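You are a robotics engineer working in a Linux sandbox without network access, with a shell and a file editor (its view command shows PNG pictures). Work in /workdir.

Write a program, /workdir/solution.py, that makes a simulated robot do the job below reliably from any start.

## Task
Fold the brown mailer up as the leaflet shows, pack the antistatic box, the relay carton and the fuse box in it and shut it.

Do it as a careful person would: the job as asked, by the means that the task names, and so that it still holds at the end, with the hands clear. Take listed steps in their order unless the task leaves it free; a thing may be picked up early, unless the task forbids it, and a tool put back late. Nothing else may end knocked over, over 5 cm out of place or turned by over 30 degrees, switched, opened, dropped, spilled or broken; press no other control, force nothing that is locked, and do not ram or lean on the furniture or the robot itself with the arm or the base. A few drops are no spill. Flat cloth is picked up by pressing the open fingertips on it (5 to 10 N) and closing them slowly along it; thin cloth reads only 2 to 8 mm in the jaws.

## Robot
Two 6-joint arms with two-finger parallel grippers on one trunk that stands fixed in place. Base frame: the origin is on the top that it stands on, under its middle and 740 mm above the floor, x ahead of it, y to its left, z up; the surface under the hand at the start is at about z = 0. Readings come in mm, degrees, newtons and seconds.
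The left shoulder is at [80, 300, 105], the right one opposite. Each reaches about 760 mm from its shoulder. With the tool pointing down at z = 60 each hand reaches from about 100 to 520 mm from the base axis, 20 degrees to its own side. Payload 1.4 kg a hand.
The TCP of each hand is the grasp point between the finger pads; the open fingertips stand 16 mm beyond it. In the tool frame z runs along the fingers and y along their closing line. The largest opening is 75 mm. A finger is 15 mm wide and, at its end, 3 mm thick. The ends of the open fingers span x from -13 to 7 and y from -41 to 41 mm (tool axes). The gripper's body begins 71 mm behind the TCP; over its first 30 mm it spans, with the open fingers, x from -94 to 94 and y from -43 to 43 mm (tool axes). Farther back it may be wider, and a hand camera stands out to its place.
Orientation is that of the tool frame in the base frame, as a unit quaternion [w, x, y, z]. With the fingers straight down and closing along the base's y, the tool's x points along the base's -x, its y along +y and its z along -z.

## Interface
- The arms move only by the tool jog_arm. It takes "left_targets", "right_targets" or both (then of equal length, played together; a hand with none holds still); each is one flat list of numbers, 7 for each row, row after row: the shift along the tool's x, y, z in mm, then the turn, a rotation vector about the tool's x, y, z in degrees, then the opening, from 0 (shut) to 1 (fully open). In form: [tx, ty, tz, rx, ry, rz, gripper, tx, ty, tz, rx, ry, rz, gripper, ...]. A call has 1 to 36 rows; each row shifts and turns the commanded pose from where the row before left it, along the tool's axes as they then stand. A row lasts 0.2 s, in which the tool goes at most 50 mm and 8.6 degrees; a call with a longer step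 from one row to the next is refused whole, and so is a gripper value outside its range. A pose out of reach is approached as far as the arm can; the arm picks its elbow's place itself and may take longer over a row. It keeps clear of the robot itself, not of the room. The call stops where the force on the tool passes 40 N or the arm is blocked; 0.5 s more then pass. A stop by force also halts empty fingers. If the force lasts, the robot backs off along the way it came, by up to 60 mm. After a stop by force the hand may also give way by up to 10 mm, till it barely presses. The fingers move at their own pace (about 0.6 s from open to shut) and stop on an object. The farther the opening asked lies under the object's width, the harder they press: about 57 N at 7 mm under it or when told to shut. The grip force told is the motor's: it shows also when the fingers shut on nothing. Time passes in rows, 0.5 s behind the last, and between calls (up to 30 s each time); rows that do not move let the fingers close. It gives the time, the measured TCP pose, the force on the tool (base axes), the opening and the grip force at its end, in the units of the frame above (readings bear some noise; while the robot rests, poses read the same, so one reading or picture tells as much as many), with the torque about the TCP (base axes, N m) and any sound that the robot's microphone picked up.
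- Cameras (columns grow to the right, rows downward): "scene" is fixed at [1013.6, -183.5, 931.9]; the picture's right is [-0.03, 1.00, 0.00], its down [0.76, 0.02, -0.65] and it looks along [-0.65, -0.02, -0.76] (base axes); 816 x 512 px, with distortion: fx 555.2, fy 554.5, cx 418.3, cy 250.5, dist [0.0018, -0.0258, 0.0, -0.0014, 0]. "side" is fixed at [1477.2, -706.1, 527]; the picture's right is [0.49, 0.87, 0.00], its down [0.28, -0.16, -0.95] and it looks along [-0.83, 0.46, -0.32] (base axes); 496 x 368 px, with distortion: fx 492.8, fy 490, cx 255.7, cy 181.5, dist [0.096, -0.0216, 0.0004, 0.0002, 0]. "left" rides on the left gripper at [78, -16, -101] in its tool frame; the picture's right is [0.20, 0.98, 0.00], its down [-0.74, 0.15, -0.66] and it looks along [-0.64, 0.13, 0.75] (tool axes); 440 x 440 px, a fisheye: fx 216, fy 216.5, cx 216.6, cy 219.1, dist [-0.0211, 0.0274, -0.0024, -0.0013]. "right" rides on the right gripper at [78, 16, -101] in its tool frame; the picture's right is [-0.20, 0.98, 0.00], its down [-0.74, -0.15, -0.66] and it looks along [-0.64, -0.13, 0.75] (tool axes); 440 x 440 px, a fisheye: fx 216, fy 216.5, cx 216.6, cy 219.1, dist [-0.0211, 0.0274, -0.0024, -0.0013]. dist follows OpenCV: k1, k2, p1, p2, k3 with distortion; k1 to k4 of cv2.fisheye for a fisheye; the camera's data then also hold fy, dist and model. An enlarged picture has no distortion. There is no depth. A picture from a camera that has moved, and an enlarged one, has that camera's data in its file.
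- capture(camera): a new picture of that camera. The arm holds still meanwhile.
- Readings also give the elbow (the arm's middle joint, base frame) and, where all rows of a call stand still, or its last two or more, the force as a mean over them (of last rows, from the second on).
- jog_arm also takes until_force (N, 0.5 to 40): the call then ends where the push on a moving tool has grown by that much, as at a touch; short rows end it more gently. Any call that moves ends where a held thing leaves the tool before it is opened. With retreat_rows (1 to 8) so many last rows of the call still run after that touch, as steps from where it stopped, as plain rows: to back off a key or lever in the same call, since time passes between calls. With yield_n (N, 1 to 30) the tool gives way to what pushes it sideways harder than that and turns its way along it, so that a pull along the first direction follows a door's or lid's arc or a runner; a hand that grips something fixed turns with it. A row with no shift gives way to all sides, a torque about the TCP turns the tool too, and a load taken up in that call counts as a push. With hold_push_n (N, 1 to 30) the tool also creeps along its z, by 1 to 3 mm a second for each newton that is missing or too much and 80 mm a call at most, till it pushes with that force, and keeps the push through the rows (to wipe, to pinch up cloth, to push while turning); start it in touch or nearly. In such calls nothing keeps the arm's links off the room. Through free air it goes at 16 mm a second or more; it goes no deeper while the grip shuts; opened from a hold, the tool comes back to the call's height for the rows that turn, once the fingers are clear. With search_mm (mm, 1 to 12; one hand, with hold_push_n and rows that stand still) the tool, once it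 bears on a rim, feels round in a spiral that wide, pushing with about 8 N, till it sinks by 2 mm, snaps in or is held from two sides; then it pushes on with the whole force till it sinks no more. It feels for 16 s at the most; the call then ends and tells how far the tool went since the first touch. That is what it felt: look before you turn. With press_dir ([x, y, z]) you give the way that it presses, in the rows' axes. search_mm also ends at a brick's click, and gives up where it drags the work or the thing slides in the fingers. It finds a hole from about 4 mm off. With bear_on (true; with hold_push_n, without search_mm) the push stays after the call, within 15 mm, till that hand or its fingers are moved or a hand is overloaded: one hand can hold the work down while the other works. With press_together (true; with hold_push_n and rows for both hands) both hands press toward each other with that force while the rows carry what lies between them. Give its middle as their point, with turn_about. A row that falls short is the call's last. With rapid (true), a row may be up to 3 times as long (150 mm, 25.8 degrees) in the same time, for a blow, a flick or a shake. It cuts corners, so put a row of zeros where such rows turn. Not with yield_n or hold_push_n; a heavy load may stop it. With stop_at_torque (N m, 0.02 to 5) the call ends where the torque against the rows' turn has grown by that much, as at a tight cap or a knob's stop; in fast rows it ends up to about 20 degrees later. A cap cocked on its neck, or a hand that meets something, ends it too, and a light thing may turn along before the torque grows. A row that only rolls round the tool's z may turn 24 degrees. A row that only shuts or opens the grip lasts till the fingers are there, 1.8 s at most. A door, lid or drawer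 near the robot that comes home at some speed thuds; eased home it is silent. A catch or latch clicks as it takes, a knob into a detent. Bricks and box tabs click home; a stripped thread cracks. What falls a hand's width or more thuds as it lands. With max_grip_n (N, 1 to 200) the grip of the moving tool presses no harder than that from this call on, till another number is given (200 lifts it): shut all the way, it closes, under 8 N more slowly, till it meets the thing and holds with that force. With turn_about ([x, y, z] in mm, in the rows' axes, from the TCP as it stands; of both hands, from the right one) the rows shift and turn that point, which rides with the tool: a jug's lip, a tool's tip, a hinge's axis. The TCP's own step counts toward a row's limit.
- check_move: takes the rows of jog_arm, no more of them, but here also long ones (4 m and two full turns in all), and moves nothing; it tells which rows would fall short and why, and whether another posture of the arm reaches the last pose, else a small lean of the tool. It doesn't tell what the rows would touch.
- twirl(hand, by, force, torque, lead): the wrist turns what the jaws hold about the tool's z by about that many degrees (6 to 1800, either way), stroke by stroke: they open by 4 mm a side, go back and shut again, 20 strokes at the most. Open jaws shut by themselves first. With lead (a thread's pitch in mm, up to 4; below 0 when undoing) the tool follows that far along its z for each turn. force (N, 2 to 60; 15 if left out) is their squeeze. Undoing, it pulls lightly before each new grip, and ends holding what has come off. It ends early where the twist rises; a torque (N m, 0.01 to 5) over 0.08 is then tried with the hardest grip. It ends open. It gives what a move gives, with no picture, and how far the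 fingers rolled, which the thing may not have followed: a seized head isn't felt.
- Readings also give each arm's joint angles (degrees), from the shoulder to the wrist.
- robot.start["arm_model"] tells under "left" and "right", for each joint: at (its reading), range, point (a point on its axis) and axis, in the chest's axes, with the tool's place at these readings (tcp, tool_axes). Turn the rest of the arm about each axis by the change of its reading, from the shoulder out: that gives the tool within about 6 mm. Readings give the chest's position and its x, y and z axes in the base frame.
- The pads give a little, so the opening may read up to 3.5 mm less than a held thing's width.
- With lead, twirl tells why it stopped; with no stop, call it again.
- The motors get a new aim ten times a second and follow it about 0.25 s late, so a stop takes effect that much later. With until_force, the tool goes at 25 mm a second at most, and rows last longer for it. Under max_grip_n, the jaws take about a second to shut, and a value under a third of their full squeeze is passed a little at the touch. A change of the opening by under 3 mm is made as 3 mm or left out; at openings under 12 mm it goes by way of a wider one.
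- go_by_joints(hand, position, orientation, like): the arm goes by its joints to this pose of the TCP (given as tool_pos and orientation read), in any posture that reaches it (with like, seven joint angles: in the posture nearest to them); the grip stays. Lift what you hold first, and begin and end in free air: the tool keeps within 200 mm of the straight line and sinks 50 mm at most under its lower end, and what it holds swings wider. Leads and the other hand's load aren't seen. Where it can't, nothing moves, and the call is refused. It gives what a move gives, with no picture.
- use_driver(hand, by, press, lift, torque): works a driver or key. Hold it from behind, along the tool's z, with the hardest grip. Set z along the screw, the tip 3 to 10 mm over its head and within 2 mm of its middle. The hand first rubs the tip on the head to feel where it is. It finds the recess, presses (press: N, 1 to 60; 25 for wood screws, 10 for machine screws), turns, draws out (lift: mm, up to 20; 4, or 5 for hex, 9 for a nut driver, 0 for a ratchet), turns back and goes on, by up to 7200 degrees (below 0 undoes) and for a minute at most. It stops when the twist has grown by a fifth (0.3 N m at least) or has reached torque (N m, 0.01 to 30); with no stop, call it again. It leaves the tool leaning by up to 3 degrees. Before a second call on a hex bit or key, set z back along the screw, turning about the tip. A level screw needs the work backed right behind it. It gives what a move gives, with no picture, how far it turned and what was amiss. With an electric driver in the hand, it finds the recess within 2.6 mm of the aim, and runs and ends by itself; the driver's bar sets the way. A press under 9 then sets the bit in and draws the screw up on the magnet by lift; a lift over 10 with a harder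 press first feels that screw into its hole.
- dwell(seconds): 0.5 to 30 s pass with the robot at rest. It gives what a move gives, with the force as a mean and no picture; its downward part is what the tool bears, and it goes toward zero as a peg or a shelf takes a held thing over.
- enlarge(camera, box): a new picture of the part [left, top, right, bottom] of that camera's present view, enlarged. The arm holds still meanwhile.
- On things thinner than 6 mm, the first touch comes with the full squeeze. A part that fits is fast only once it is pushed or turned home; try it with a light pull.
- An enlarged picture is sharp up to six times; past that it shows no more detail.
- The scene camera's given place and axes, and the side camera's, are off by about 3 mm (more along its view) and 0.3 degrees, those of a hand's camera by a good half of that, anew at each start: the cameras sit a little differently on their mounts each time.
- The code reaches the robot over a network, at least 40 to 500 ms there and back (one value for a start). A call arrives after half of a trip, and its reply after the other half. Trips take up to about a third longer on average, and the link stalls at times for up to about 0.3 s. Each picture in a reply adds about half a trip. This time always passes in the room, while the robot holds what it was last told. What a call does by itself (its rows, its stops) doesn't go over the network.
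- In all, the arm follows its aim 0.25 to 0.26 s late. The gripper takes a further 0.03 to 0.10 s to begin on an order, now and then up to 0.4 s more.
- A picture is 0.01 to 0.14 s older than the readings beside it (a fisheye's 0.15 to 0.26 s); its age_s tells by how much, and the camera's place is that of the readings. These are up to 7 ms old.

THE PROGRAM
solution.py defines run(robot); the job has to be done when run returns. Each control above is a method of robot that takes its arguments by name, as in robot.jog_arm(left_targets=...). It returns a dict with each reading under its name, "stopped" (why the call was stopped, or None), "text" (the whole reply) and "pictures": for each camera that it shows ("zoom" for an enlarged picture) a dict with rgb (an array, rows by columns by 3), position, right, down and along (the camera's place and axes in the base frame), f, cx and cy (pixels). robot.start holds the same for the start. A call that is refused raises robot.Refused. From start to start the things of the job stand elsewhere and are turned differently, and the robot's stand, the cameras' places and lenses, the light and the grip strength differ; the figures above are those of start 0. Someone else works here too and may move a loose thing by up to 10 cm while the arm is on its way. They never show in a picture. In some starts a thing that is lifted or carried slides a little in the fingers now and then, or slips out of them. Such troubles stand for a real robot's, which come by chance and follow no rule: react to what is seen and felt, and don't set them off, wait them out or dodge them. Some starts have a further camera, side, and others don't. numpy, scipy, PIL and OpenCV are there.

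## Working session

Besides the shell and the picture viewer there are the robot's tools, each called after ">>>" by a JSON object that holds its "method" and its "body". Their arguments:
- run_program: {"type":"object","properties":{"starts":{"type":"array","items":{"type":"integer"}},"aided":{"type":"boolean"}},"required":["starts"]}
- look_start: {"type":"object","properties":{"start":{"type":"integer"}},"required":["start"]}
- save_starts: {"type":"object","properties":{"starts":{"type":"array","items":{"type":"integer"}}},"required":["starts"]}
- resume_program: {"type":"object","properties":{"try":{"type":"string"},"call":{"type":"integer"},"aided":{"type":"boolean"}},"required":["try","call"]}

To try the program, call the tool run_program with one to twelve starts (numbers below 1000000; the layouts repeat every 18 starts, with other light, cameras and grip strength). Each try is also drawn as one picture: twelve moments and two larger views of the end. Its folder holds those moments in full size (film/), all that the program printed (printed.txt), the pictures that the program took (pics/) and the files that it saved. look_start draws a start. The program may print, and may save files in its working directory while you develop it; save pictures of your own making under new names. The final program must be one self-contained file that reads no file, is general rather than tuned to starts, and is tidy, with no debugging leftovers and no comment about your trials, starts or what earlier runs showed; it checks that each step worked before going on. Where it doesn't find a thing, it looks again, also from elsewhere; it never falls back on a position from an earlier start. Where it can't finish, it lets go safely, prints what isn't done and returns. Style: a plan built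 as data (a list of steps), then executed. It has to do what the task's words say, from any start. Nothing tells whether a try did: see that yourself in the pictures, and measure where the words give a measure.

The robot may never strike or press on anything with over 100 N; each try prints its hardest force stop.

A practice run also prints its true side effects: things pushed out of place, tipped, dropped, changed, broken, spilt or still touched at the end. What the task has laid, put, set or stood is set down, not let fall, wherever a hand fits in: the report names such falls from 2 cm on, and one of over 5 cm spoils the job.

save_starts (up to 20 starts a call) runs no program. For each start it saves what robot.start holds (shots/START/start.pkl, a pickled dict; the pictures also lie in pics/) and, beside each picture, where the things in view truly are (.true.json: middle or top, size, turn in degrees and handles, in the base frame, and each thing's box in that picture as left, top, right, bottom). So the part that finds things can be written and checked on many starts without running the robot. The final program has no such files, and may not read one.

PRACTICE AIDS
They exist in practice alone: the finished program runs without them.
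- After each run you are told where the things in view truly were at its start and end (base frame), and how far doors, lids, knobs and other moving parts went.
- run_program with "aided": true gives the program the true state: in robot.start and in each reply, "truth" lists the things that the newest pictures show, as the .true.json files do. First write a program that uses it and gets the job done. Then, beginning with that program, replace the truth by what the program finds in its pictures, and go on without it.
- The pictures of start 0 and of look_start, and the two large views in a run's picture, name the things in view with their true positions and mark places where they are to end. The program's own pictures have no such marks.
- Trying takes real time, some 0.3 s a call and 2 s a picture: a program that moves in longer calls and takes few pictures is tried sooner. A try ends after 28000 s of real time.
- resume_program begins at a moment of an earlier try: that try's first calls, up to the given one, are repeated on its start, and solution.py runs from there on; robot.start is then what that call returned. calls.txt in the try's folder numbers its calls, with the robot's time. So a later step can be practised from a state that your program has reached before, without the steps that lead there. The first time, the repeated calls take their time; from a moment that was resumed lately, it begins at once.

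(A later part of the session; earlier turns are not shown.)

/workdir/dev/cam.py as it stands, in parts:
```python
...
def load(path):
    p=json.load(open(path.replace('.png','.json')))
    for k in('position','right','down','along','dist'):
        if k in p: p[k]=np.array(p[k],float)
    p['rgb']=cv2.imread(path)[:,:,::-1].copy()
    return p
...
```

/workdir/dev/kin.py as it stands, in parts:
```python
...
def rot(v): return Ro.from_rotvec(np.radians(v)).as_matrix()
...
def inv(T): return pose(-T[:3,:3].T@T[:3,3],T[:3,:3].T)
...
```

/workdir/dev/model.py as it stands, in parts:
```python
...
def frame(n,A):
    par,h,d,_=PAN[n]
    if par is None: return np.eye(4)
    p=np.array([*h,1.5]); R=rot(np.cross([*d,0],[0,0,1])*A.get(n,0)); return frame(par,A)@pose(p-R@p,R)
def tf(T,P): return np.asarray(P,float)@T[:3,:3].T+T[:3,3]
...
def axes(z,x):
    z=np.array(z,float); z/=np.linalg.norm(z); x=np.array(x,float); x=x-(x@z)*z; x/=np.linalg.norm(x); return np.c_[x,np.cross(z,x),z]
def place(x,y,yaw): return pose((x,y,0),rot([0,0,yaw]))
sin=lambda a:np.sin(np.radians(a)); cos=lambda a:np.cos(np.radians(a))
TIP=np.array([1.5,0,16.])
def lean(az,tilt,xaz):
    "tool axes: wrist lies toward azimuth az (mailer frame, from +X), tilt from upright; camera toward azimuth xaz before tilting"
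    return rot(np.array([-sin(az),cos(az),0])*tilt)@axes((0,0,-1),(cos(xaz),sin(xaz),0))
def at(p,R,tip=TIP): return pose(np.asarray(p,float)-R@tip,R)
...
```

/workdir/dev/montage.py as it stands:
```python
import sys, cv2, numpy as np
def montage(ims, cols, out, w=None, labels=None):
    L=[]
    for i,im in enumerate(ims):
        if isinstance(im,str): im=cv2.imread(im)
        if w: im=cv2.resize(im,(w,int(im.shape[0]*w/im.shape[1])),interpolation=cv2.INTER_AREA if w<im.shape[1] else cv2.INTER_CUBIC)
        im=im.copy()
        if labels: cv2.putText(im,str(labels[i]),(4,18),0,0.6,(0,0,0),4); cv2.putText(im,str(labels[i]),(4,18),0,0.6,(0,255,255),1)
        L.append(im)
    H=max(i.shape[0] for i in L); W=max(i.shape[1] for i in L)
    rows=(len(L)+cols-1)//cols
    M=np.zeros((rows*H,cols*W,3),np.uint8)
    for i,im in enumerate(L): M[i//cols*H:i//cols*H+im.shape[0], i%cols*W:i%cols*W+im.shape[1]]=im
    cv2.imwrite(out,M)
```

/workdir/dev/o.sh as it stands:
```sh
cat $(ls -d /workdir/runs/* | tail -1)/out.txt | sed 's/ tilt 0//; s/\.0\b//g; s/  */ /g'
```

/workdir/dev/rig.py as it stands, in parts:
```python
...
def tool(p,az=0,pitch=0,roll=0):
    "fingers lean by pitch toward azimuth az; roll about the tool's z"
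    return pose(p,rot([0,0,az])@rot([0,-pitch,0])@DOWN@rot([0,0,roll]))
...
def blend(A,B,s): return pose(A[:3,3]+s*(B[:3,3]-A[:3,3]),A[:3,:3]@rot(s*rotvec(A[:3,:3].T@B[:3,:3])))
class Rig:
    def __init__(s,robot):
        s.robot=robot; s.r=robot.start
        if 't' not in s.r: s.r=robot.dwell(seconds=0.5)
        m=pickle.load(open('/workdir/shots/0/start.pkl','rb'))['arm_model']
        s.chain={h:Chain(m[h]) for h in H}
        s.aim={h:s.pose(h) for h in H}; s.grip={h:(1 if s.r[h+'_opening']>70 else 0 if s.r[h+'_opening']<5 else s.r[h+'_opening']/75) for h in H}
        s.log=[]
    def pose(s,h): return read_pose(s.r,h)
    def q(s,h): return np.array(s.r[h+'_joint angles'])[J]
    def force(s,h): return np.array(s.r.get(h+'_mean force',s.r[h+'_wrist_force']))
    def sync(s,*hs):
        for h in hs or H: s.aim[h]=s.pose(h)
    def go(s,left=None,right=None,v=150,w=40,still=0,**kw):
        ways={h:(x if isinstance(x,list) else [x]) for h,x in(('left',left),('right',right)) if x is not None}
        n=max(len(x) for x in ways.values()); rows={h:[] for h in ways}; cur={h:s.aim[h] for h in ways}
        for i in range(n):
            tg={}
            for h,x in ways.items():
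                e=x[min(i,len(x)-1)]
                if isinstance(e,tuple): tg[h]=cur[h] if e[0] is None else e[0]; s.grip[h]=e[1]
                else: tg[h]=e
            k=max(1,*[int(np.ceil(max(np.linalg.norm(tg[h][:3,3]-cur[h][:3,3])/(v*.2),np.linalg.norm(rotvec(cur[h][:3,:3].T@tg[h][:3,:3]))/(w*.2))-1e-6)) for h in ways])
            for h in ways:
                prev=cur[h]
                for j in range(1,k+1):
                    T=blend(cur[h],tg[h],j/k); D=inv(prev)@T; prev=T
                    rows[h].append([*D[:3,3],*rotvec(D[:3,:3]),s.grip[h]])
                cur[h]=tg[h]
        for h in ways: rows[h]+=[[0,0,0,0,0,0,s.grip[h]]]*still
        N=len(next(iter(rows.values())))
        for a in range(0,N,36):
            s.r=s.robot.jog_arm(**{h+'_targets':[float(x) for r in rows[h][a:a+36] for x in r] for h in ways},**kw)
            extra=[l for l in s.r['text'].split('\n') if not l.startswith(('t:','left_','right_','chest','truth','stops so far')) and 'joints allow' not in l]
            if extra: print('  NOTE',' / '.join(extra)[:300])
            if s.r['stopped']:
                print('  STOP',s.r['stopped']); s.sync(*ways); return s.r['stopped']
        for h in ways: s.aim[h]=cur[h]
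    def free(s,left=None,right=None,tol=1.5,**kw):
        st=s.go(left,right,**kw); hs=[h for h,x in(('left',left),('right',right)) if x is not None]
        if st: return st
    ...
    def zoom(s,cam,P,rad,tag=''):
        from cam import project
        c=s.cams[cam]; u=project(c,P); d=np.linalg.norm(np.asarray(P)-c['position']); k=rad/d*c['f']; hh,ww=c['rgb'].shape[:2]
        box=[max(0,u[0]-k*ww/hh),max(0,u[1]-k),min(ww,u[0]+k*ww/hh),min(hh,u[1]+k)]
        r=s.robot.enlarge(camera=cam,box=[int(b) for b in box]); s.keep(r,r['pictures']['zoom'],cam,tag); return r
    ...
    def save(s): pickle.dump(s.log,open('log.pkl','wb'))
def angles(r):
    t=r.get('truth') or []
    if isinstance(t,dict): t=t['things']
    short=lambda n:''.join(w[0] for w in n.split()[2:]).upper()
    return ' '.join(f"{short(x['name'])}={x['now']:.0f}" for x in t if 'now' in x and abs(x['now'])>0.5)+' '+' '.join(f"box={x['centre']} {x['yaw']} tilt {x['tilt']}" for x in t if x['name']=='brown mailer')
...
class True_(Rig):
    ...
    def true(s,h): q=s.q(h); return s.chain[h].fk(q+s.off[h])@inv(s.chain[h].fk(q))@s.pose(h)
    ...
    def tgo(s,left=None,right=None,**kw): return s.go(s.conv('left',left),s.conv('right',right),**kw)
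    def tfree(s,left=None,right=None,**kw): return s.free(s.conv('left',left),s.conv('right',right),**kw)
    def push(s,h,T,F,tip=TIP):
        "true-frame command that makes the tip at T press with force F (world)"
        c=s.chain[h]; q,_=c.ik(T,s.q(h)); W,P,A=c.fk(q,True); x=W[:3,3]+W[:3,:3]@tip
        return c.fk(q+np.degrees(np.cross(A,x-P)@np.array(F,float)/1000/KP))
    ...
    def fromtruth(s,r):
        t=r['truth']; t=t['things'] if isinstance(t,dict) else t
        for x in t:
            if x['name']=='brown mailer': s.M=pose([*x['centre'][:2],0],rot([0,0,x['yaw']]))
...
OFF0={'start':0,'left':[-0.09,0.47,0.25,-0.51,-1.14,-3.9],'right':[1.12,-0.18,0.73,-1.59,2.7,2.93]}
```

```bash
cd /workdir; cat > dev/ops.py <<'E'
from rig import *
from model import lean,frame,tf,place,sin,cos
Z=np.array([0,0,1.])
def W(g,v): return g.M[:3,:3]@np.array(v,float)
def tipof(g,h,tip=TIP): return tf(inv(g.M)@g.true(h),tip)
def slide(g,M1,pts,N=9):
    R={h:g.M[:3,:3]@lean(0 if h=='left' else 180,15,0 if h=='left' else 180) for h in H}; M0=g.M
    T=lambda h,M,z=3,d=0:pose(tf(M,[*pts[h],z])+d-R[h]@TIP,R[h])
    g.sync(); g.tfree(**{h:[(T(h,M0,90),0),T(h,M0,15)] for h in H})
    g.tgo(**{h:[T(h,M0),g.push(h,T(h,M0),[0,0,-N])] for h in H},v=40,still=1)
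    off={h:(tf(g.true(h),TIP)-tf(M0,[*pts[h],3]))*[1,1,0] for h in H}; print('off',off)
    u={h:tf(M1,[*pts[h],0])-tf(M0,[*pts[h],0]) for h in H}; u={h:u[h]/np.linalg.norm(u[h]) for h in H}
    g.tgo(**{h:[g.push(h,T(h,blend(M0,M1,s),3,off[h]),0.3*N*u[h]-N*Z) for s in(0.05,.25,.5,.75,1)] for h in H},v=60,still=1)
    d={h:0 for h in H}
    for i in range(4):
        e={h:(tf(M1,[*pts[h],3])+off[h]-tf(g.true(h),TIP))*[1,1,0] for h in H}; print('err',e,angles(g.r))
        if max(np.linalg.norm(e[h]) for h in H)<3: break
        d={h:d[h]+e[h] for h in H}; g.tgo(**{h:g.push(h,T(h,M1,3,off[h]+d[h]),0.3*N*u[h]-N*Z) for h in H},v=40,still=1)
    cur={h:g.true(h) for h in H}
    g.tgo(**{h:[g.push(h,cur[h],-N*Z),cur[h],pose([0,0,60])@cur[h]] for h in H},v=80); g.fromtruth(g.r); print('slid',angles(g.r))
def pry(g,h,e,n,xdir,side=0,G=8,N=14,top=40,B=-68):
    e=np.array([*e,0.]); n=np.array([*n,0.]); t=np.cross(Z,n); t*=np.sign(t@np.array([*xdir,0]))
    R=axes(-Z*cos(side)-t*sin(side),t); sg=np.sign(R[:,1]@n); ax=np.cross(n,Z); x=7 if side>10 else 1.5
    def P(th,dB,zB,op): tb=np.array([x,-sg*(op/2+1.5),16]); return g.at(e+n*dB+Z*zB,rot(ax*th)@R,tb),tb
    def tell(tag):
        T=inv(g.M)@g.true(h); op=g.r[h+'_opening']; a=tf(T,[x,sg*op/2,16])-e; b=tf(T,[x,-sg*(op/2+1.5),16])-e; F=g.M[:3,:3].T@g.force(h)
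        print(f"  {tag}: A d={a@n:.1f} z={a[2]:.1f} B d={b@n:.1f} z={b[2]:.1f} op={op} grip={g.r[h+'_finger_force']} Fn={F@n:.1f} Fz={F[2]:.1f} {angles(g.r)}")
    g.sync(h); g.tfree(**{h:[(P(-2,B,70,75)[0],1),P(-2,B,12,75)[0]]})
    T,tb=P(-3,B,3,75); g.tgo(**{h:[T,g.push(h,T,-N*Z,np.array([x,0,16]))]},v=40,still=2); tell('down')
    T,tb=P(-3,B,3,66); g.tgo(**{h:[(g.push(h,T,-N*Z,np.array([x,0,16])),0)]},v=40,still=8,max_grip_n=G); tell('shut')
    for th in range(10,top+1,10):
        T,tb=P(th,B,3,66); g.tgo(**{h:g.push(h,T,-N*Z,tb)},v=60,w=30); tell(f'tilt {th}')
    g.go(**{h:(None,1)},still=3); tell('open'); g.tgo(**{h:[P(top,B,10,66)[0],P(top,B-7,50,66)[0],P(0,B-7,90,66)[0]]}); tell('off'); g.fromtruth(g.r)
def hold(g,h,p,R,N=20):
    g.sync(h); g.tfree(**{h:[(g.at([*p,70],R),0),g.at([*p,13],R)]}); T=g.at([*p,3],R); g.tgo(**{h:[T,g.push(h,T,-N*Z)]},v=40,still=1); g.tell('hold',h)
def letgo(g,h,up=70):
    T=g.true(h); g.tgo(**{h:[T,pose(Z*up)@T]},v=80)
E
cat > solution.py <<'E'
import sys; sys.path.insert(0,'/workdir/dev')
from ops import *
def run(robot):
    out=open('out.txt','w'); sys.stdout=out
    g=True_(robot,OFF0); g.M=pose([293.7,-70.2,0],rot([0,0,99.9]))
    g.go(left=tool([250,430,150],35),right=tool([250,-430,150],-35)); g.zoom('scene',[250,-70,0],330)
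    slide(g,place(385,-65,101),{'left':(145,0),'right':(-145,0)})
    g.go(left=tool([300,330,150],10))
    pry(g,'right',(155.4,207),(1,0),(0,-1),top=60)
    hold(g,'right',(-170,-10),lean(180,35,90))
    def G(w,d,gap=0,th=0,lid=0): return g.M@frame('wing+',{'back':th,'wing+':w,'lid':lid})@pose((d,200,1.5+gap),axes((-1,0,0),(0,-1,0)))
    # scoop
    E=g.M@frame('wing+',{'wing+':27})@[155.4,200,1.5,1]; R=G(52,0)[:3,:3]; n=R[:,1]*np.sign(R[2,1])
    S=lambda d:pose(E[:3]+R[:,2]*(d-16)+n*10,R)
    g.sync('left'); g.tfree(left=[(pose(Z*60)@S(-20),0.5),S(-12)]); g.tfree(left=S(17),v=50); g.tell('in','left'); g.zoom('scene',E[:3],120)
    g.tgo(left=[G(40,154,10),G(55,154,15),G(55,140,8)],v=40); g.tell('lift','left')
    g.tgo(left=(G(55,140),0),still=5,max_grip_n=200); g.tell('pinch','left'); g.zoom('scene',E[:3],150)
    for th,w in((15,55),(30,45),(45,35),(60,25),(75,15),(90,5),(105,0),(120,-5),(135,-10),(150,-15),(160,-20),(170,-25)):
        g.tgo(left=G(w,140,0,th),v=80,w=30); g.tell(f'roll {th} {w}','left','right')
        if th in(45,90,135,170): g.zoom('scene',g.M[:3,3]+[-30,0,60],250)
    g.save(); out.close()
E
```

```text
(no output)
```

>>> {"method": "run_program", "body": {"starts": [0], "aided": true}}

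```text
start 0: the program ran to its end; ended at 79 s after 50 calls; force stops 0; side effects: spares mailer right dust is still touched; spares mailer left side is still touched; picture: runs/015_start0/film.png
truly, at the start (base frame, mm): brown mailer middle [294.0, -70.0, 2.0], turned 100.0 degrees; antistatic box middle [561.0, -452.0, 9.0], turned -44.0 degrees; brown mailer inside top [290.0, -71.0, 3.0], turned 100.0 degrees; relay carton middle [516.0, -112.0, 9.0], turned 39.0 degrees; fuse box middle [452.0, -293.0, 9.0], turned -65.0 degrees; brown mailer left inner wall middle [331.0, -283.0, 2.0], turned to 0.0 degrees (shut 90.0, open 0.0); brown mailer left wall top middle [325.0, -247.0, 2.0], turned to 0.0 degrees (shut 90.0, open 0.0); brown mailer left front ear middle [415.0, -186.0, 2.0], turned to -0.0 degrees (shut 90.0, open 0.0); brown mailer left outer wall middle [318.0, -210.0, 2.0], turned to 0.0 degrees (shut 90.0, open 0.0); brown mailer left back ear middle [219.0, -220.0, 2.0], turned to 0.0 degrees (shut 90.0, open 0.0); brown mailer right inner wall middle [257.0, 144.0, 2.0], turned to 0.0 degrees (shut 90.0, open 0.0); brown mailer right front ear middle [368.0, 80.0, 2.0], turned to -0.0 degrees (shut 90.0, open 0.0); brown mailer right wall top middle [263.0, 107.0, 2.0], turned to 0.0 degrees (shut 90.0, open 0.0); brown mailer front wall middle [393.0, -53.0, 2.0], turned to 0.0 degrees (shut 90.0, open 0.0); brown mailer right outer wall middle [269.0, 71.0, 2.0], turned to 0.0 degrees (shut 90.0, open 0.0); brown mailer left lid wing middle [117.0, -225.0, 2.0], turned to 0.0 degrees (shut 90.0, open 0.0)
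truly, at the end (base frame, mm): brown mailer middle [386.0, -69.0, 2.0], turned 99.0 degrees; antistatic box middle [561.0, -452.0, 9.0], turned -44.0 degrees; brown mailer inside top [382.0, -69.0, 3.0], turned 99.0 degrees; relay carton middle [570.0, -108.0, 9.0], turned 38.0 degrees; fuse box middle [503.0, -290.0, 9.0], turned -81.0 degrees; brown mailer right lid wing middle [415.0, 58.0, 68.0], turned to -20.0 degrees (shut 90.0, open 0.0); brown mailer left wall top middle [414.0, -246.0, 2.0], turned to 1.7 degrees (shut 90.0, open 0.0); brown mailer left inner wall middle [419.0, -283.0, 3.0], turned to 0.2 degrees (shut 90.0, open 0.0); brown mailer left outer wall middle [408.0, -209.0, 1.0], turned to -0.1 degrees (shut 90.0, open 0.0); brown mailer left back ear middle [363.0, -208.0, 25.0], turned to -6.9 degrees (shut 90.0, open 0.0); brown mailer left lid wing middle [454.0, -182.0, 60.0], turned to 0.1 degrees (shut 90.0, open 0.0); brown mailer right outer wall middle [364.0, 72.0, 2.0], turned to 0.0 degrees (shut 90.0, open 0.0); brown mailer right front ear middle [463.0, 80.0, 2.0], turned to 0.2 degrees (shut 90.0, open 0.0); brown mailer right wall top middle [358.0, 109.0, 2.0], turned to 0.3 degrees (shut 90.0, open 0.0); brown mailer left front ear middle [505.0, -187.0, 2.0], turned to 1.3 degrees (shut 90.0, open 0.0); brown mailer right back ear middle [322.0, 58.0, 25.0], turned to -6.7 degrees (shut 90.0, open 0.0)
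truly, parts that move: brown mailer left inner wall turns from 90 (shut) to 0 (open) degrees: 0 at the start, 0 to 0.2 on the way, 0.2 at the end; brown mailer left wall top turns from 90 (shut) to 0 (open) degrees: 0 at the start, 0 to 1.7 on the way, 1.7 at the end; brown mailer left front ear turns from 90 (shut) to 0 (open) degrees: -0 at the start, -0 to 5.3 on the way, 1.3 at the end; brown mailer left outer wall turns from 90 (shut) to 0 (open) degrees: 0 at the start, -1 to 5.5 on the way, -0.1 at the end; brown mailer left back ear turns from 90 (shut) to 0 (open) degrees: 0 at the start, -6.9 to 4.7 on the way, -6.9 at the end; brown mailer right inner wall turns from 90 (shut) to 0 (open) degrees: 0 at the start, 0 to 0 on the way, -0 at the end; brown mailer right front ear turns from 90 (shut) to 0 (open) degrees: -0 at the start, -0 to 0.2 on the way, 0.2 at the end; brown mailer right wall top turns from 90 (shut) to 0 (open) degrees: 0 at the start, 0 to 0.4 on the way, 0.3 at the end
```

```bash
cd /workdir; dev/o.sh; cat dev/z.sh; dev/z.sh "[1,2,3,4,5,6]" 2 700
```

```text
off {'left': array([-0.5, 0.6, -0. ]), 'right': array([-1.7, -0.9, -0. ])}
err {'left': array([18.1, -0.4, 0. ]), 'right': array([24.8, 1.1, 0. ])} box=[356, -66, 2] 99
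err {'left': array([-2.1, -1. , 0. ]), 'right': array([-2.5, -1.3, 0. ])} box=[378, -65, 2] 100
slid box=[378, -65, 2] 100
 down: A d=6.8 z=-0.4 B d=-69.4 z=3.8 op=74.8 grip=0.1 Fn=-0.5 Fz=16.3 box=[378, -65, 2] 100
 NOTE right hand out of reach, approached as far as the arm can: row 1 (row 1: the arm would meet the robot's body; short by 3 mm and 0 degrees)
 shut: A d=-1.7 z=-0.3 B d=-58.5 z=2.5 op=55.4 grip=9.9 Fn=-0.6 Fz=12 box=[377, -64, 2] 100
 tilt 10: A d=-2.8 z=11.7 B d=-58.8 z=2.1 op=55.4 grip=10.5 Fn=3.5 Fz=12 RLW=12 box=[377, -64, 2] 100
 tilt 20: A d=-6.5 z=20.4 B d=-60.2 z=1.4 op=55.4 grip=10 Fn=4.7 Fz=11.2 RLW=22 box=[377, -64, 2] 100
 tilt 30: A d=-12.2 z=28.1 B d=-62 z=0.5 op=55.4 grip=9.4 Fn=4.8 Fz=8.2 RLW=32 box=[377, -64, 2] 100
 tilt 40: A d=-21.7 z=34.6 B d=-66 z=-0.6 op=55.1 grip=7.1 Fn=6 Fz=8.5 RLW=42 box=[378, -65, 2] 101
 tilt 50: A d=-30.2 z=40.3 B d=-67.8 z=-1.4 op=54.7 grip=6.4 Fn=4.9 Fz=11 RLW=51 box=[378, -66, 2] 101
 tilt 60: A d=-39.8 z=42.2 B d=-70.6 z=-4.9 op=54.7 grip=5.2 Fn=3 Fz=11.5 RLW=61 box=[378, -68, 2] 101
 open: A d=-31.8 z=58.1 B d=-70.8 z=-5.8 op=73.4 grip=0.2 Fn=2 Fz=12.8 RLW=27 box=[378, -68, 2] 101
 off: A d=-1.6 z=90.6 B d=-77.6 z=90.8 op=74.5 grip=0 Fn=-4.3 Fz=-2.2 RLW=27 box=[378, -71, 2] 102
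hold t=49.5 | r tip=[-173. -11.1 -2.2] lag=[-28.1 -4.2 -57.6] F=[ 0.8 0.7 19.7] o=0 | LWT=1 box=[378, -71, 2] 102
in t=58.9 | l tip=[130.6 198.1 20.4] lag=[0. 0.4 0.4] F=[ 0.4 -0.8 0.4] o=38.1 | LWT=1 RLW=27 box=[378, -71, 2] 102
lift t=61 | l tip=[111.9 198.2 24. ] lag=[-5.6 0.2 3.9] F=[1.2 0.8 1.6] o=38.1 | LWT=1 RLW=37 box=[378, -71, 2] 102
pinch t=62.8 | l tip=[111.1 198.8 23.8] lag=[ 1.4 -0.3 -0.2] F=[-1.1 0.5 0.5] o=2 | RLW=55 LWT=1 box=[378, -71, 2] 102
roll 15 55 t=64.3 | l tip=[112.9 187.1 50.9] lag=[-0.2 0.9 5.9] F=[-2.8 3.8 -1. ] o=2 | r tip=[-172.8 -11.2 -2.2] lag=[-28.3 -4.2 -57.6] F=[-0.3 1.6 18.6] o=0 | RLW=52 LWT=1 LOW=3 LFE=3 LBE=3 L=11 TF=-15 BW=2 box=[381, -71, 7] 101 tilt 3
roll 30 45 t=65.5 | l tip=[117.1 170.6 79.2] lag=[-0.8 0.7 4.6] F=[-1.7 -1.5 0.3] o=2 | r tip=[-172.7 -11.2 -2.2] lag=[-28.4 -4.2 -57.6] F=[-0.2 0.9 18.2] o=0 | RLW=40 LWT=1 LOW=6 LFE=5 LBE=5 L=16 TF=-15 BW=10 box=[385, -70, 12] 99 tilt 6
roll 45 35 t=67 | l tip=[119.3 151.1 100.7] lag=[-0.1 -2.1 4.8] F=[-1.5 3.2 -3. ] o=2 | r tip=[-172.5 -11.2 -2.2] lag=[-28.6 -4.1 -57.6] F=[ 1.2 0.7 17.8] o=0 | RLW=31 LWT=1 LOW=4 LFE=4 LBE=2 L=18 TF=-15 BW=24 box=[386, -69, 11] 99 tilt 5
roll 60 25 t=68.6 | l tip=[121.3 126.2 117.5] lag=[ 0.3 -3.3 4. ] F=[0. 1.6 0.4] o=2 | r tip=[-172.6 -11.4 -2.2] lag=[-28.5 -3.9 -57.6] F=[ 2.1 0.3 17.3] o=0 | RLW=22 LWT=1 LOW=3 LFE=3 LBE=1 L=18 TF=-15 BW=40 box=[387, -69, 8] 99 tilt 3
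roll 75 15 t=70 | l tip=[122.3 98.7 129. ] lag=[ 0.9 -4.3 1.7] F=[-1. 1.7 0.3] o=2 | r tip=[-172.5 -11.4 -2.2] lag=[-28.6 -3.9 -57.6] F=[ 0.8 1.2 18.1] o=0 | RLW=13 LWT=1 LOW=2 LFE=2 LBE=-1 L=18 TF=-15 BW=55 box=[387, -69, 6] 99 tilt 2
roll 90 5 t=71.5 | l tip=[122.5 70. 135.5] lag=[ 1.5 -5.2 -1.9] F=[3.1 1.6 3.2] o=2 | r tip=[-172.5 -11.4 -2.2] lag=[-28.6 -3.9 -57.6] F=[-1. 0.8 18.2] o=0 | RLW=5 LWT=1 LOW=1 LFE=1 LBE=-1 L=18 box=[387, -68, 4] 98 tilt 2
roll 105 0 t=72.8 | l tip=[122. 38.4 135.4] lag=[ 2. -5.4 -6.2] F=[1.4 3.2 1.3] o=2 | r tip=[-172.4 -11.4 -2.2] lag=[-28.7 -3.9 -57.6] F=[ 0.8 1. 18.6] o=0 | LWT=1 LOW=1 LBE=-1 LFE=1 L=17 box=[387, -68, 3] 98 tilt 1
roll 120 -5 t=74.1 | l tip=[121.4 3.9 126.5] lag=[ 2.5 -1.1 -9.2] F=[ 1.2 -0.3 4.3] o=2 | r tip=[-172.4 -11.4 -2.3] lag=[-28.7 -3.9 -57.5] F=[ 0.4 1.3 18.7] o=0 | RLW=-5 LWT=1 LBE=-1 LFE=1 L=15 box=[388, -68, 2] 98
roll 135 -10 t=75.3 | l tip=[119.5 -23. 112. ] lag=[ 3.9 -0.2 -13.5] F=[1.9 3.4 2.7] o=2 | r tip=[-172.4 -11.4 -2.2] lag=[-28.7 -3.9 -57.6] F=[ 1.3 0.1 19.4] o=0 | RLW=-9 LWT=1 LBE=-1 LFE=1 L=15 box=[388, -68, 2] 98
roll 150 -15 t=76.7 | l tip=[118.6 -48.4 92. ] lag=[ 4.3 4.2 -18. ] F=[-1.2 -1.6 1.2] o=2 | r tip=[-172.4 -11.4 -2.2] lag=[-28.7 -3.9 -57.6] F=[ 0.9 0.4 18.9] o=0 | RLW=-13 LWT=2 LOW=-1 LBE=-1 LFE=1 box=[387, -68, 2] 98
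roll 160 -20 t=77.7 | l tip=[117.2 -58.5 75.6] lag=[ 4.8 4.2 -19.7] F=[1.7 1.2 5.5] o=2 | r tip=[-172.4 -11.4 -2.3] lag=[-28.7 -3.9 -57.5] F=[ 1.7 1.3 18.9] o=0 | RLW=-17 LWT=2 LBE=-3 LFE=1 RBE=-2 box=[386, -69, 2] 99
roll 170 -25 t=78.6 | l tip=[114.9 -64.1 61.5] lag=[ 6.1 2.8 -25. ] F=[2.7 2.5 6.4] o=2 | r tip=[-172.4 -11.4 -2.3] lag=[-28.7 -3.9 -57.5] F=[ 0.5 1.2 19.6] o=0 | RLW=-20 LWT=2 LBE=-6 LFE=1 RBE=-6 box=[386, -69, 2] 99
cd /workdir; python3 -c "
import sys,glob; sys.path.insert(0,'dev')
from montage import *
R=sorted(glob.glob('runs/*'))[-1]
f=sorted(glob.glob(R+'/pics/*zoom*.png')); idx=eval('$1'); f=[f[i] for i in idx] if idx else f
montage(f,${2:-3},'out/m1.png',w=${3:-560},labels=[x.split('/')[-1][:3] for x in f])
"
```

View /workdir/out/m1.png

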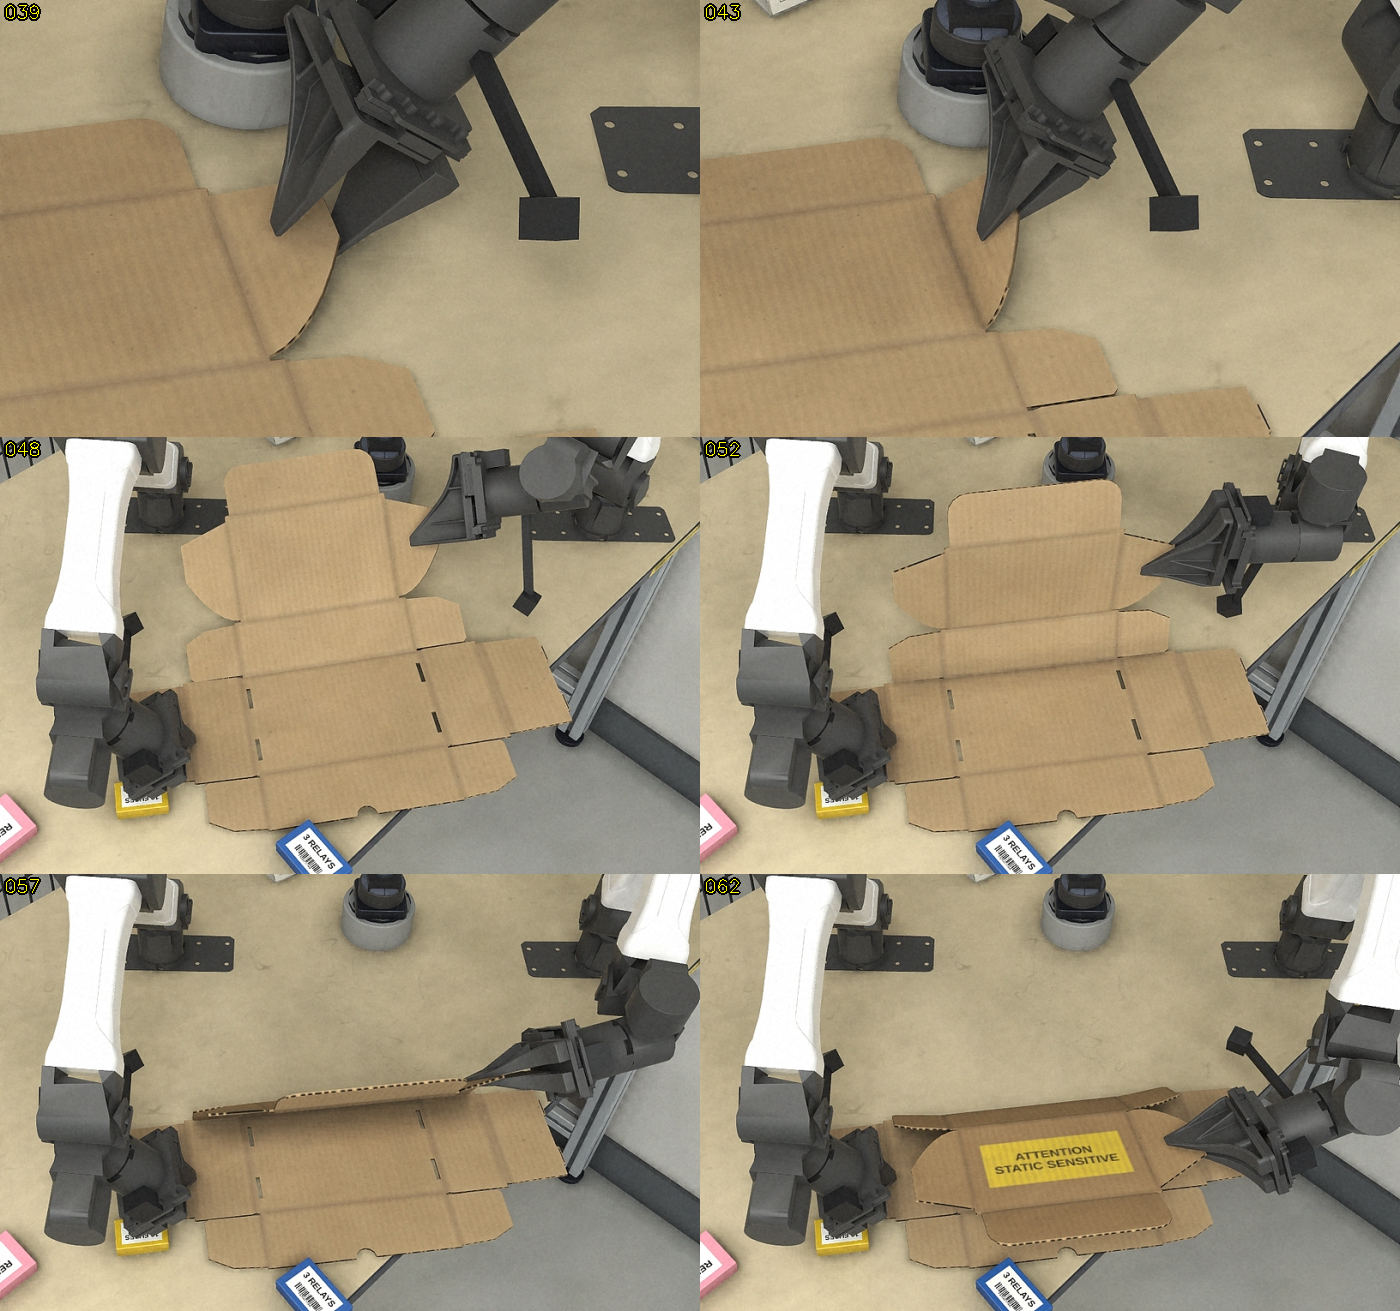

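```bash
cd /workdir
python - <<'E'
import re
s=open('/workdir/dev/rig.py').read()
s=s.replace("        s.log=[]\n","""        s.log=[]; s.M=np.eye(4)
        import glob
        for f in sorted(glob.glob('/workdir/runs/*/state.pkl'))[::-1] if s.r['t']>1 else []:
            try: S=pickle.load(open(f,'rb'))
            except Exception: continue
            k=(t0,tuple(robot.start.get('left_tool_pos',())))
            if k in S: s.aim,s.grip,s.M=S[k]; print('restored',f,k); break
        s.states={}
    def mark(s):
        s.states[(s.r['t'],tuple(s.r['left_tool_pos']))]=(dict(s.aim),dict(s.grip),s.M); pickle.dump(s.states,open('state.pkl','wb'))
""").replace("        if 't' not in s.r: s.r=robot.dwell(seconds=0.5)\n","        t0=s.r.get('t')\n        if 't' not in s.r: s.r=robot.dwell(seconds=0.5)\n")
s=s.replace("s.sync(*ways); return s.r['stopped']","s.sync(*ways); s.mark(); return s.r['stopped']").replace("        for h in ways: s.aim[h]=cur[h]\n","        for h in ways: s.aim[h]=cur[h]\n        s.mark()\n")
open('/workdir/dev/rig.py','w').write(s)
E
tail -8 runs/015_start0/calls.txt | cut -c1-150
cat >> dev/ops.py <<'E'
def allang(g,rad=260):
    A={}
    for c in('side','scene'):
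        r=g.zoom(c,g.M[:3,3]+[-20,0,60],rad); t=r['truth']; t=t['things'] if isinstance(t,dict) else t
        for x in t:
            if 'now' in x: A[''.join(w[0] for w in x['name'].split()[2:]).upper()]=round(x['now'])
    print('  ALL',' '.join(f'{k}={v}' for k,v in sorted(A.items())),angles(r).split('box')[-1]); return A
E
cat > solution.py <<'E'
import sys; sys.path.insert(0,'/workdir/dev')
from ops import *
def run(robot):
    out=open('out.txt','w'); sys.stdout=out
    g=True_(robot,OFF0); g.M=place(386,-69,99); g.grip={'left':0,'right':0}
    allang(g)
    for i in range(4):
        g.go(left=pose([0,0,-12])@g.aim['left'],v=40); g.tell(f'down {i}','left'); allang(g)
    g.save(); out.close()
E
```

```text
43 72.8 s jog_arm
44 74.1 s jog_arm
45 75.3 s jog_arm
46 75.4 s enlarge
47 76.7 s jog_arm
48 77.7 s jog_arm
49 78.6 s jog_arm
50 78.7 s enlarge
```

>>> {"method": "resume_program", "body": {"try": "015_start0", "call": 49, "aided": true}}

```text
start 0: the program ran to its end; ended at 84 s after 14 calls; force stops 0; side effects: spares mailer right dust is still touched; spares mailer left side is still touched; picture: runs/016_start0/film.png
truly, at the start (base frame, mm): brown mailer middle [294.0, -70.0, 2.0], turned 100.0 degrees; antistatic box middle [561.0, -452.0, 9.0], turned -44.0 degrees; brown mailer inside top [290.0, -71.0, 3.0], turned 100.0 degrees; relay carton middle [516.0, -112.0, 9.0], turned 39.0 degrees; fuse box middle [452.0, -293.0, 9.0], turned -65.0 degrees; brown mailer left inner wall middle [331.0, -283.0, 2.0], turned to 0.0 degrees (shut 90.0, open 0.0); brown mailer left wall top middle [325.0, -247.0, 2.0], turned to 0.0 degrees (shut 90.0, open 0.0); brown mailer left front ear middle [415.0, -186.0,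 2.0], turned to -0.0 degrees (shut 90.0, open 0.0); brown mailer left outer wall middle [318.0, -210.0, 2.0], turned to 0.0 degrees (shut 90.0, open 0.0); brown mailer left back ear middle [219.0, -220.0, 2.0], turned to 0.0 degrees (shut 90.0, open 0.0); brown mailer right inner wall middle [257.0, 144.0, 2.0], turned to 0.0 degrees (shut 90.0, open 0.0); brown mailer right front ear middle [368.0, 80.0, 2.0], turned to -0.0 degrees (shut 90.0, open 0.0); brown mailer right wall top middle [263.0, 107.0, 2.0], turned to 0.0 degrees (shut 90.0, open 0.0); brown mailer front wall middle [393.0, -53.0, 2.0], turned to 0.0 degrees (shut 90.0, open 0.0); brown mailer right outer wall middle [269.0, 71.0, 2.0], turned to 0.0 degrees (shut 90.0, open 0.0); brown mailer left lid wing middle [117.0, -225.0, 2.0], turned to 0.0 degrees (shut 90.0, open 0.0)
truly, at the end (base frame, mm): brown mailer middle [386.0, -69.0, 2.0], turned 99.0 degrees; antistatic box middle [561.0, -452.0, 9.0], turned -44.0 degrees; brown mailer inside top [382.0, -69.0, 3.0], turned 99.0 degrees; relay carton middle [570.0, -108.0, 9.0], turned 38.0 degrees; fuse box middle [503.0, -290.0, 9.0], turned -81.0 degrees; brown mailer right lid wing middle [421.0, 60.0, 57.0], turned to -14.8 degrees (shut 90.0, open 0.0); brown mailer left wall top middle [414.0, -246.0, 2.0], turned to 1.7 degrees (shut 90.0, open 0.0); brown mailer left inner wall middle [419.0, -283.0, 3.0], turned to 0.2 degrees (shut 90.0, open 0.0); brown mailer left outer wall middle [408.0, -209.0, 1.0], turned to -0.1 degrees (shut 90.0, open 0.0); brown mailer right front ear middle [463.0, 80.0, 2.0], turned to 0.2 degrees (shut 90.0, open 0.0); brown mailer left back ear middle [361.0, -206.0, 30.0], turned to -25.0 degrees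 (shut 90.0, open 0.0); brown mailer left lid wing middle [460.0, -181.0, 51.0], turned to 0.1 degrees (shut 90.0, open 0.0); brown mailer right outer wall middle [364.0, 72.0, 2.0], turned to 0.0 degrees (shut 90.0, open 0.0); brown mailer right wall top middle [358.0, 109.0, 2.0], turned to 0.3 degrees (shut 90.0, open 0.0); brown mailer left front ear middle [505.0, -187.0, 2.0], turned to 1.3 degrees (shut 90.0, open 0.0); brown mailer right back ear middle [320.0, 55.0, 30.0], turned to -25.0 degrees (shut 90.0, open 0.0)
truly, parts that move: brown mailer left inner wall turns from 90 (shut) to 0 (open) degrees: 0 at the start, 0 to 0.2 on the way, 0.2 at the end; brown mailer left wall top turns from 90 (shut) to 0 (open) degrees: 0 at the start, 0 to 1.7 on the way, 1.7 at the end; brown mailer left front ear turns from 90 (shut) to 0 (open) degrees: -0 at the start, -0 to 5.3 on the way, 1.3 at the end; brown mailer left outer wall turns from 90 (shut) to 0 (open) degrees: 0 at the start, -1 to 5.5 on the way, -0.1 at the end; brown mailer left back ear turns from 90 (shut) to 0 (open) degrees: 0 at the start, -25 to 4.7 on the way, -25 at the end; brown mailer right inner wall turns from 90 (shut) to 0 (open) degrees: 0 at the start, 0 to 0 on the way, -0 at the end; brown mailer right front ear turns from 90 (shut) to 0 (open) degrees: -0 at the start, -0 to 0.2 on the way, 0.2 at the end; brown mailer right wall top turns from 90 (shut) to 0 (open) degrees: 0 at the start, 0 to 0.4 on the way, 0.3 at the end
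```

```bash
cd /workdir; dev/o.sh; dev/z.sh "[0,1,8,9]" 2 700
```

```text
 ALL LBE=-7 LFE=1 LIW=0 LLW=0 LOW=0 LWT=2 RBE=-7 RFE=0 RLW=-20 ROW=0 RWT=0 =[386, -69, 2] 99
down 0 t=79.9 | l tip=[117.8 -52.1 57.6] lag=[-0.2 2.7 -7.9] F=[1.9 2.3 8.7] o=2 | RLW=-19 LWT=2 LBE=-11 LFE=1 RBE=-11 box=[386, -69, 2] 99
 ALL LBE=-12 LFE=1 LIW=0 LLW=0 LOW=0 LWT=2 RBE=-12 RFE=0 RLW=-19 ROW=0 RWT=0 =[386, -69, 2] 99
down 1 t=81.2 | l tip=[117.7 -53.2 54.8] lag=[ -0.2 4. -16.9] F=[ 1.6 -1.9 11.2] o=2 | RLW=-18 LWT=2 LBE=-15 LFE=1 RBE=-15 box=[386, -69, 2] 99
 ALL LBE=-16 LFE=1 LIW=0 LLW=0 LOW=0 LWT=2 RBE=-16 RFE=0 RLW=-18 ROW=0 RWT=0 =[386, -69, 2] 99
down 2 t=82.5 | l tip=[117.6 -54.4 51.7] lag=[ -0.2 5.4 -25.5] F=[ 3.2 -1.6 13.2] o=2 | RLW=-16 LWT=2 LBE=-20 LFE=1 RBE=-20 box=[386, -69, 2] 99
 ALL LBE=-20 LFE=1 LIW=0 LLW=0 LOW=0 LWT=2 RBE=-20 RFE=0 RLW=-16 ROW=0 RWT=0 =[386, -69, 2] 99
down 3 t=83.7 | l tip=[117.5 -55.6 48.8] lag=[ -0.2 6.7 -34.3] F=[ 4.1 -0. 15.9] o=2 | RLW=-15 LWT=2 LBE=-24 LFE=1 RBE=-24 box=[386, -69, 2] 99
 ALL LBE=-25 LFE=1 LIW=0 LLW=0 LOW=0 LWT=2 RBE=-25 RFE=0 RLW=-15 ROW=0 RWT=0 =[386, -69, 2] 99
```

View /workdir/out/m1.png

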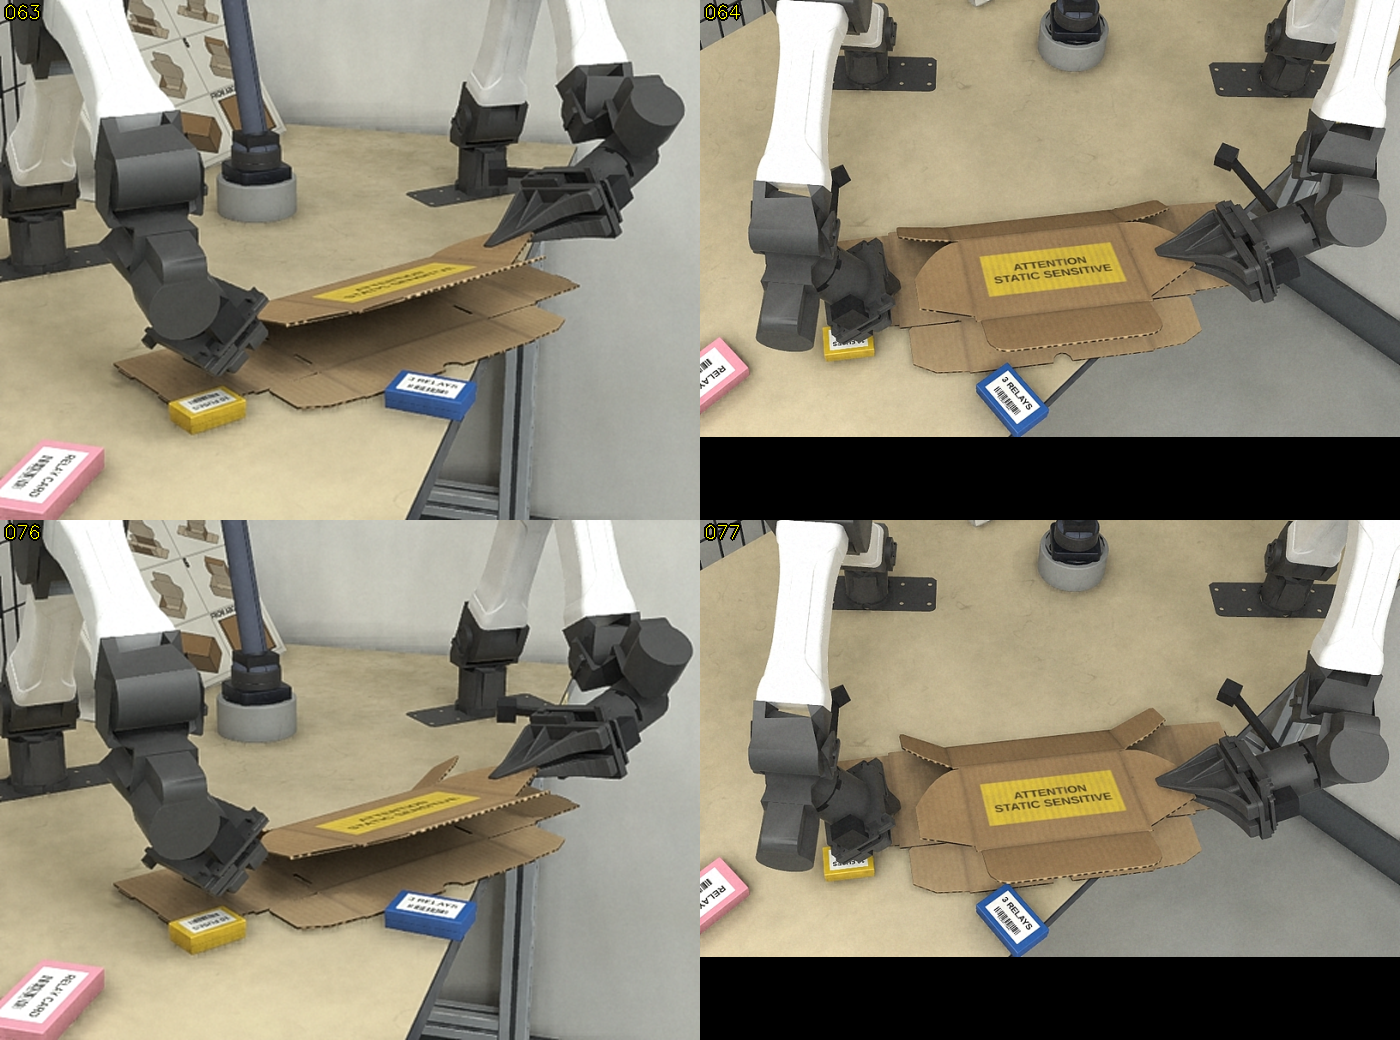

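```bash
cd /workdir
cat > solution.py <<'E'
import sys; sys.path.insert(0,'/workdir/dev')
from ops import *
def run(robot):
    out=open('out.txt','w'); sys.stdout=out
    g=True_(robot,OFF0)
    def G(w,th,lid=0,d=140): return g.M@frame('wing+',{'back':th,'wing+':w,'lid':lid})@pose((d,200,1.5),axes((-1,0,0),(0,-1,0)))
    for i in range(3):
        g.go(left=pose([0,0,-12])@g.aim['left'],v=40); g.tell(f'down {i}','left')
    allang(g)
    g.go(left=pose([0,0,70])@g.aim['left'],v=60); g.tell('up','left'); g.sync('left')
    for th,lid,w in((120,10,-5),(100,0,0),(90,-20,15),(90,-40,25),(90,-60,40),(85,-30,20)):
        g.tgo(left=G(w,th,lid),v=80,w=30); g.tell(f'roll {th} {lid} {w}','left'); allang(g)
    g.tgo(left=(None,0.5),still=3); g.tgo(left=g.true('left')@pose((0,0,-70))); allang(g)
    letgo(g,'right'); allang(g)
    g.save(); out.close()
E
tail -4 runs/016_start0/calls.txt
```

```text
60 82.7 s enlarge
61 83.7 s jog_arm
62 83.8 s enlarge
63 84.0 s enlarge
```

>>> {"method": "resume_program", "body": {"try": "016_start0", "call": 61, "aided": true}}

```text
start 0: the program ran to its end; ended at 106 s after 31 calls; force stops 0; side effects: none; picture: runs/017_start0/film.png
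truly, at the start (base frame, mm): brown mailer middle [294.0, -70.0, 2.0], turned 100.0 degrees; antistatic box middle [561.0, -452.0, 9.0], turned -44.0 degrees; brown mailer inside top [290.0, -71.0, 3.0], turned 100.0 degrees; relay carton middle [516.0, -112.0, 9.0], turned 39.0 degrees; fuse box middle [452.0, -293.0, 9.0], turned -65.0 degrees; brown mailer left inner wall middle [331.0, -283.0, 2.0], turned to 0.0 degrees (shut 90.0, open 0.0); brown mailer left wall top middle [325.0, -247.0, 2.0], turned to 0.0 degrees (shut 90.0, open 0.0); brown mailer left front ear middle [415.0, -186.0, 2.0], turned to -0.0 degrees (shut 90.0, open 0.0); brown mailer left outer wall middle [318.0, -210.0, 2.0], turned to 0.0 degrees (shut 90.0, open 0.0); brown mailer left back ear middle [219.0, -220.0, 2.0], turned to 0.0 degrees (shut 90.0, open 0.0); brown mailer right inner wall middle [257.0, 144.0, 2.0], turned to 0.0 degrees (shut 90.0, open 0.0); brown mailer right front ear middle [368.0, 80.0, 2.0], turned to -0.0 degrees (shut 90.0, open 0.0); brown mailer right wall top middle [263.0, 107.0, 2.0], turned to 0.0 degrees (shut 90.0, open 0.0); brown mailer front wall middle [393.0, -53.0, 2.0], turned to 0.0 degrees (shut 90.0, open 0.0); brown mailer right outer wall middle [269.0, 71.0, 2.0], turned to 0.0 degrees (shut 90.0, open 0.0); brown mailer left lid wing middle [117.0, -225.0, 2.0], turned to 0.0 degrees (shut 90.0, open 0.0)
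truly, at the end (base frame, mm): brown mailer middle [315.0, -112.0, 2.0], turned 124.0 degrees; antistatic box middle [561.0, -452.0, 9.0], turned -44.0 degrees; brown mailer inside top [311.0, -114.0, 3.0], turned 124.0 degrees; relay carton middle [570.0, -108.0, 9.0], turned 38.0 degrees; fuse box middle [521.0, -282.0, 9.0], turned -75.0 degrees; brown mailer left wall top middle [414.0, -262.0, 2.0], turned to 1.1 degrees (shut 90.0, open 0.0); brown mailer left inner wall middle [435.0, -292.0, 2.0], turned to 0.2 degrees (shut 90.0, open 0.0); brown mailer left outer wall middle [394.0, -231.0, 2.0], turned to -0.0 degrees (shut 90.0, open 0.0); brown mailer left back ear middle [325.0, -264.0, 35.0], turned to -23.6 degrees (shut 90.0, open 0.0); brown mailer left front ear middle [472.0, -169.0, 2.0], turned to 1.3 degrees (shut 90.0, open 0.0); brown mailer left lid wing middle [354.0, -233.0, 130.0], turned to 0.1 degrees (shut 90.0, open 0.0); brown mailer right lid wing middle [219.0, -29.0, 129.0], turned to 3.9 degrees (shut 90.0, open 0.0); brown mailer right inner wall middle [194.0, 68.0, 2.0], turned to -0.0 degrees (shut 90.0, open 0.0); brown mailer right wall top middle [215.0, 38.0, 2.0], turned to 0.3 degrees (shut 90.0, open 0.0); brown mailer right front ear middle [322.0, 55.0, 2.0], turned to 0.6 degrees (shut 90.0, open 0.0); brown mailer right outer wall middle [236.0, 7.0, 2.0], turned to 0.2 degrees (shut 90.0, open 0.0)
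truly, parts that move: brown mailer left inner wall turns from 90 (shut) to 0 (open) degrees: 0 at the start, 0 to 0.2 on the way, 0.2 at the end; brown mailer left wall top turns from 90 (shut) to 0 (open) degrees: 0 at the start, 0 to 2.5 on the way, 1.1 at the end; brown mailer left front ear turns from 90 (shut) to 0 (open) degrees: -0 at the start, -0 to 2.1 on the way, 1.3 at the end; brown mailer left outer wall turns from 90 (shut) to 0 (open) degrees: 0 at the start, -2.5 to 2.1 on the way, -0 at the end; brown mailer left back ear turns from 90 (shut) to 0 (open) degrees: 0 at the start, -50.2 to 0 on the way, -23.6 at the end; brown mailer right inner wall turns from 90 (shut) to 0 (open) degrees: 0 at the start, 0 to 0 on the way, -0 at the end; brown mailer right front ear turns from 90 (shut) to 0 (open) degrees: -0 at the start, -0 to 0.6 on the way, 0.6 at the end; brown mailer right wall top turns from 90 (shut) to 0 (open) degrees: 0 at the start, 0 to 0.3 on the way, 0.3 at the end
```

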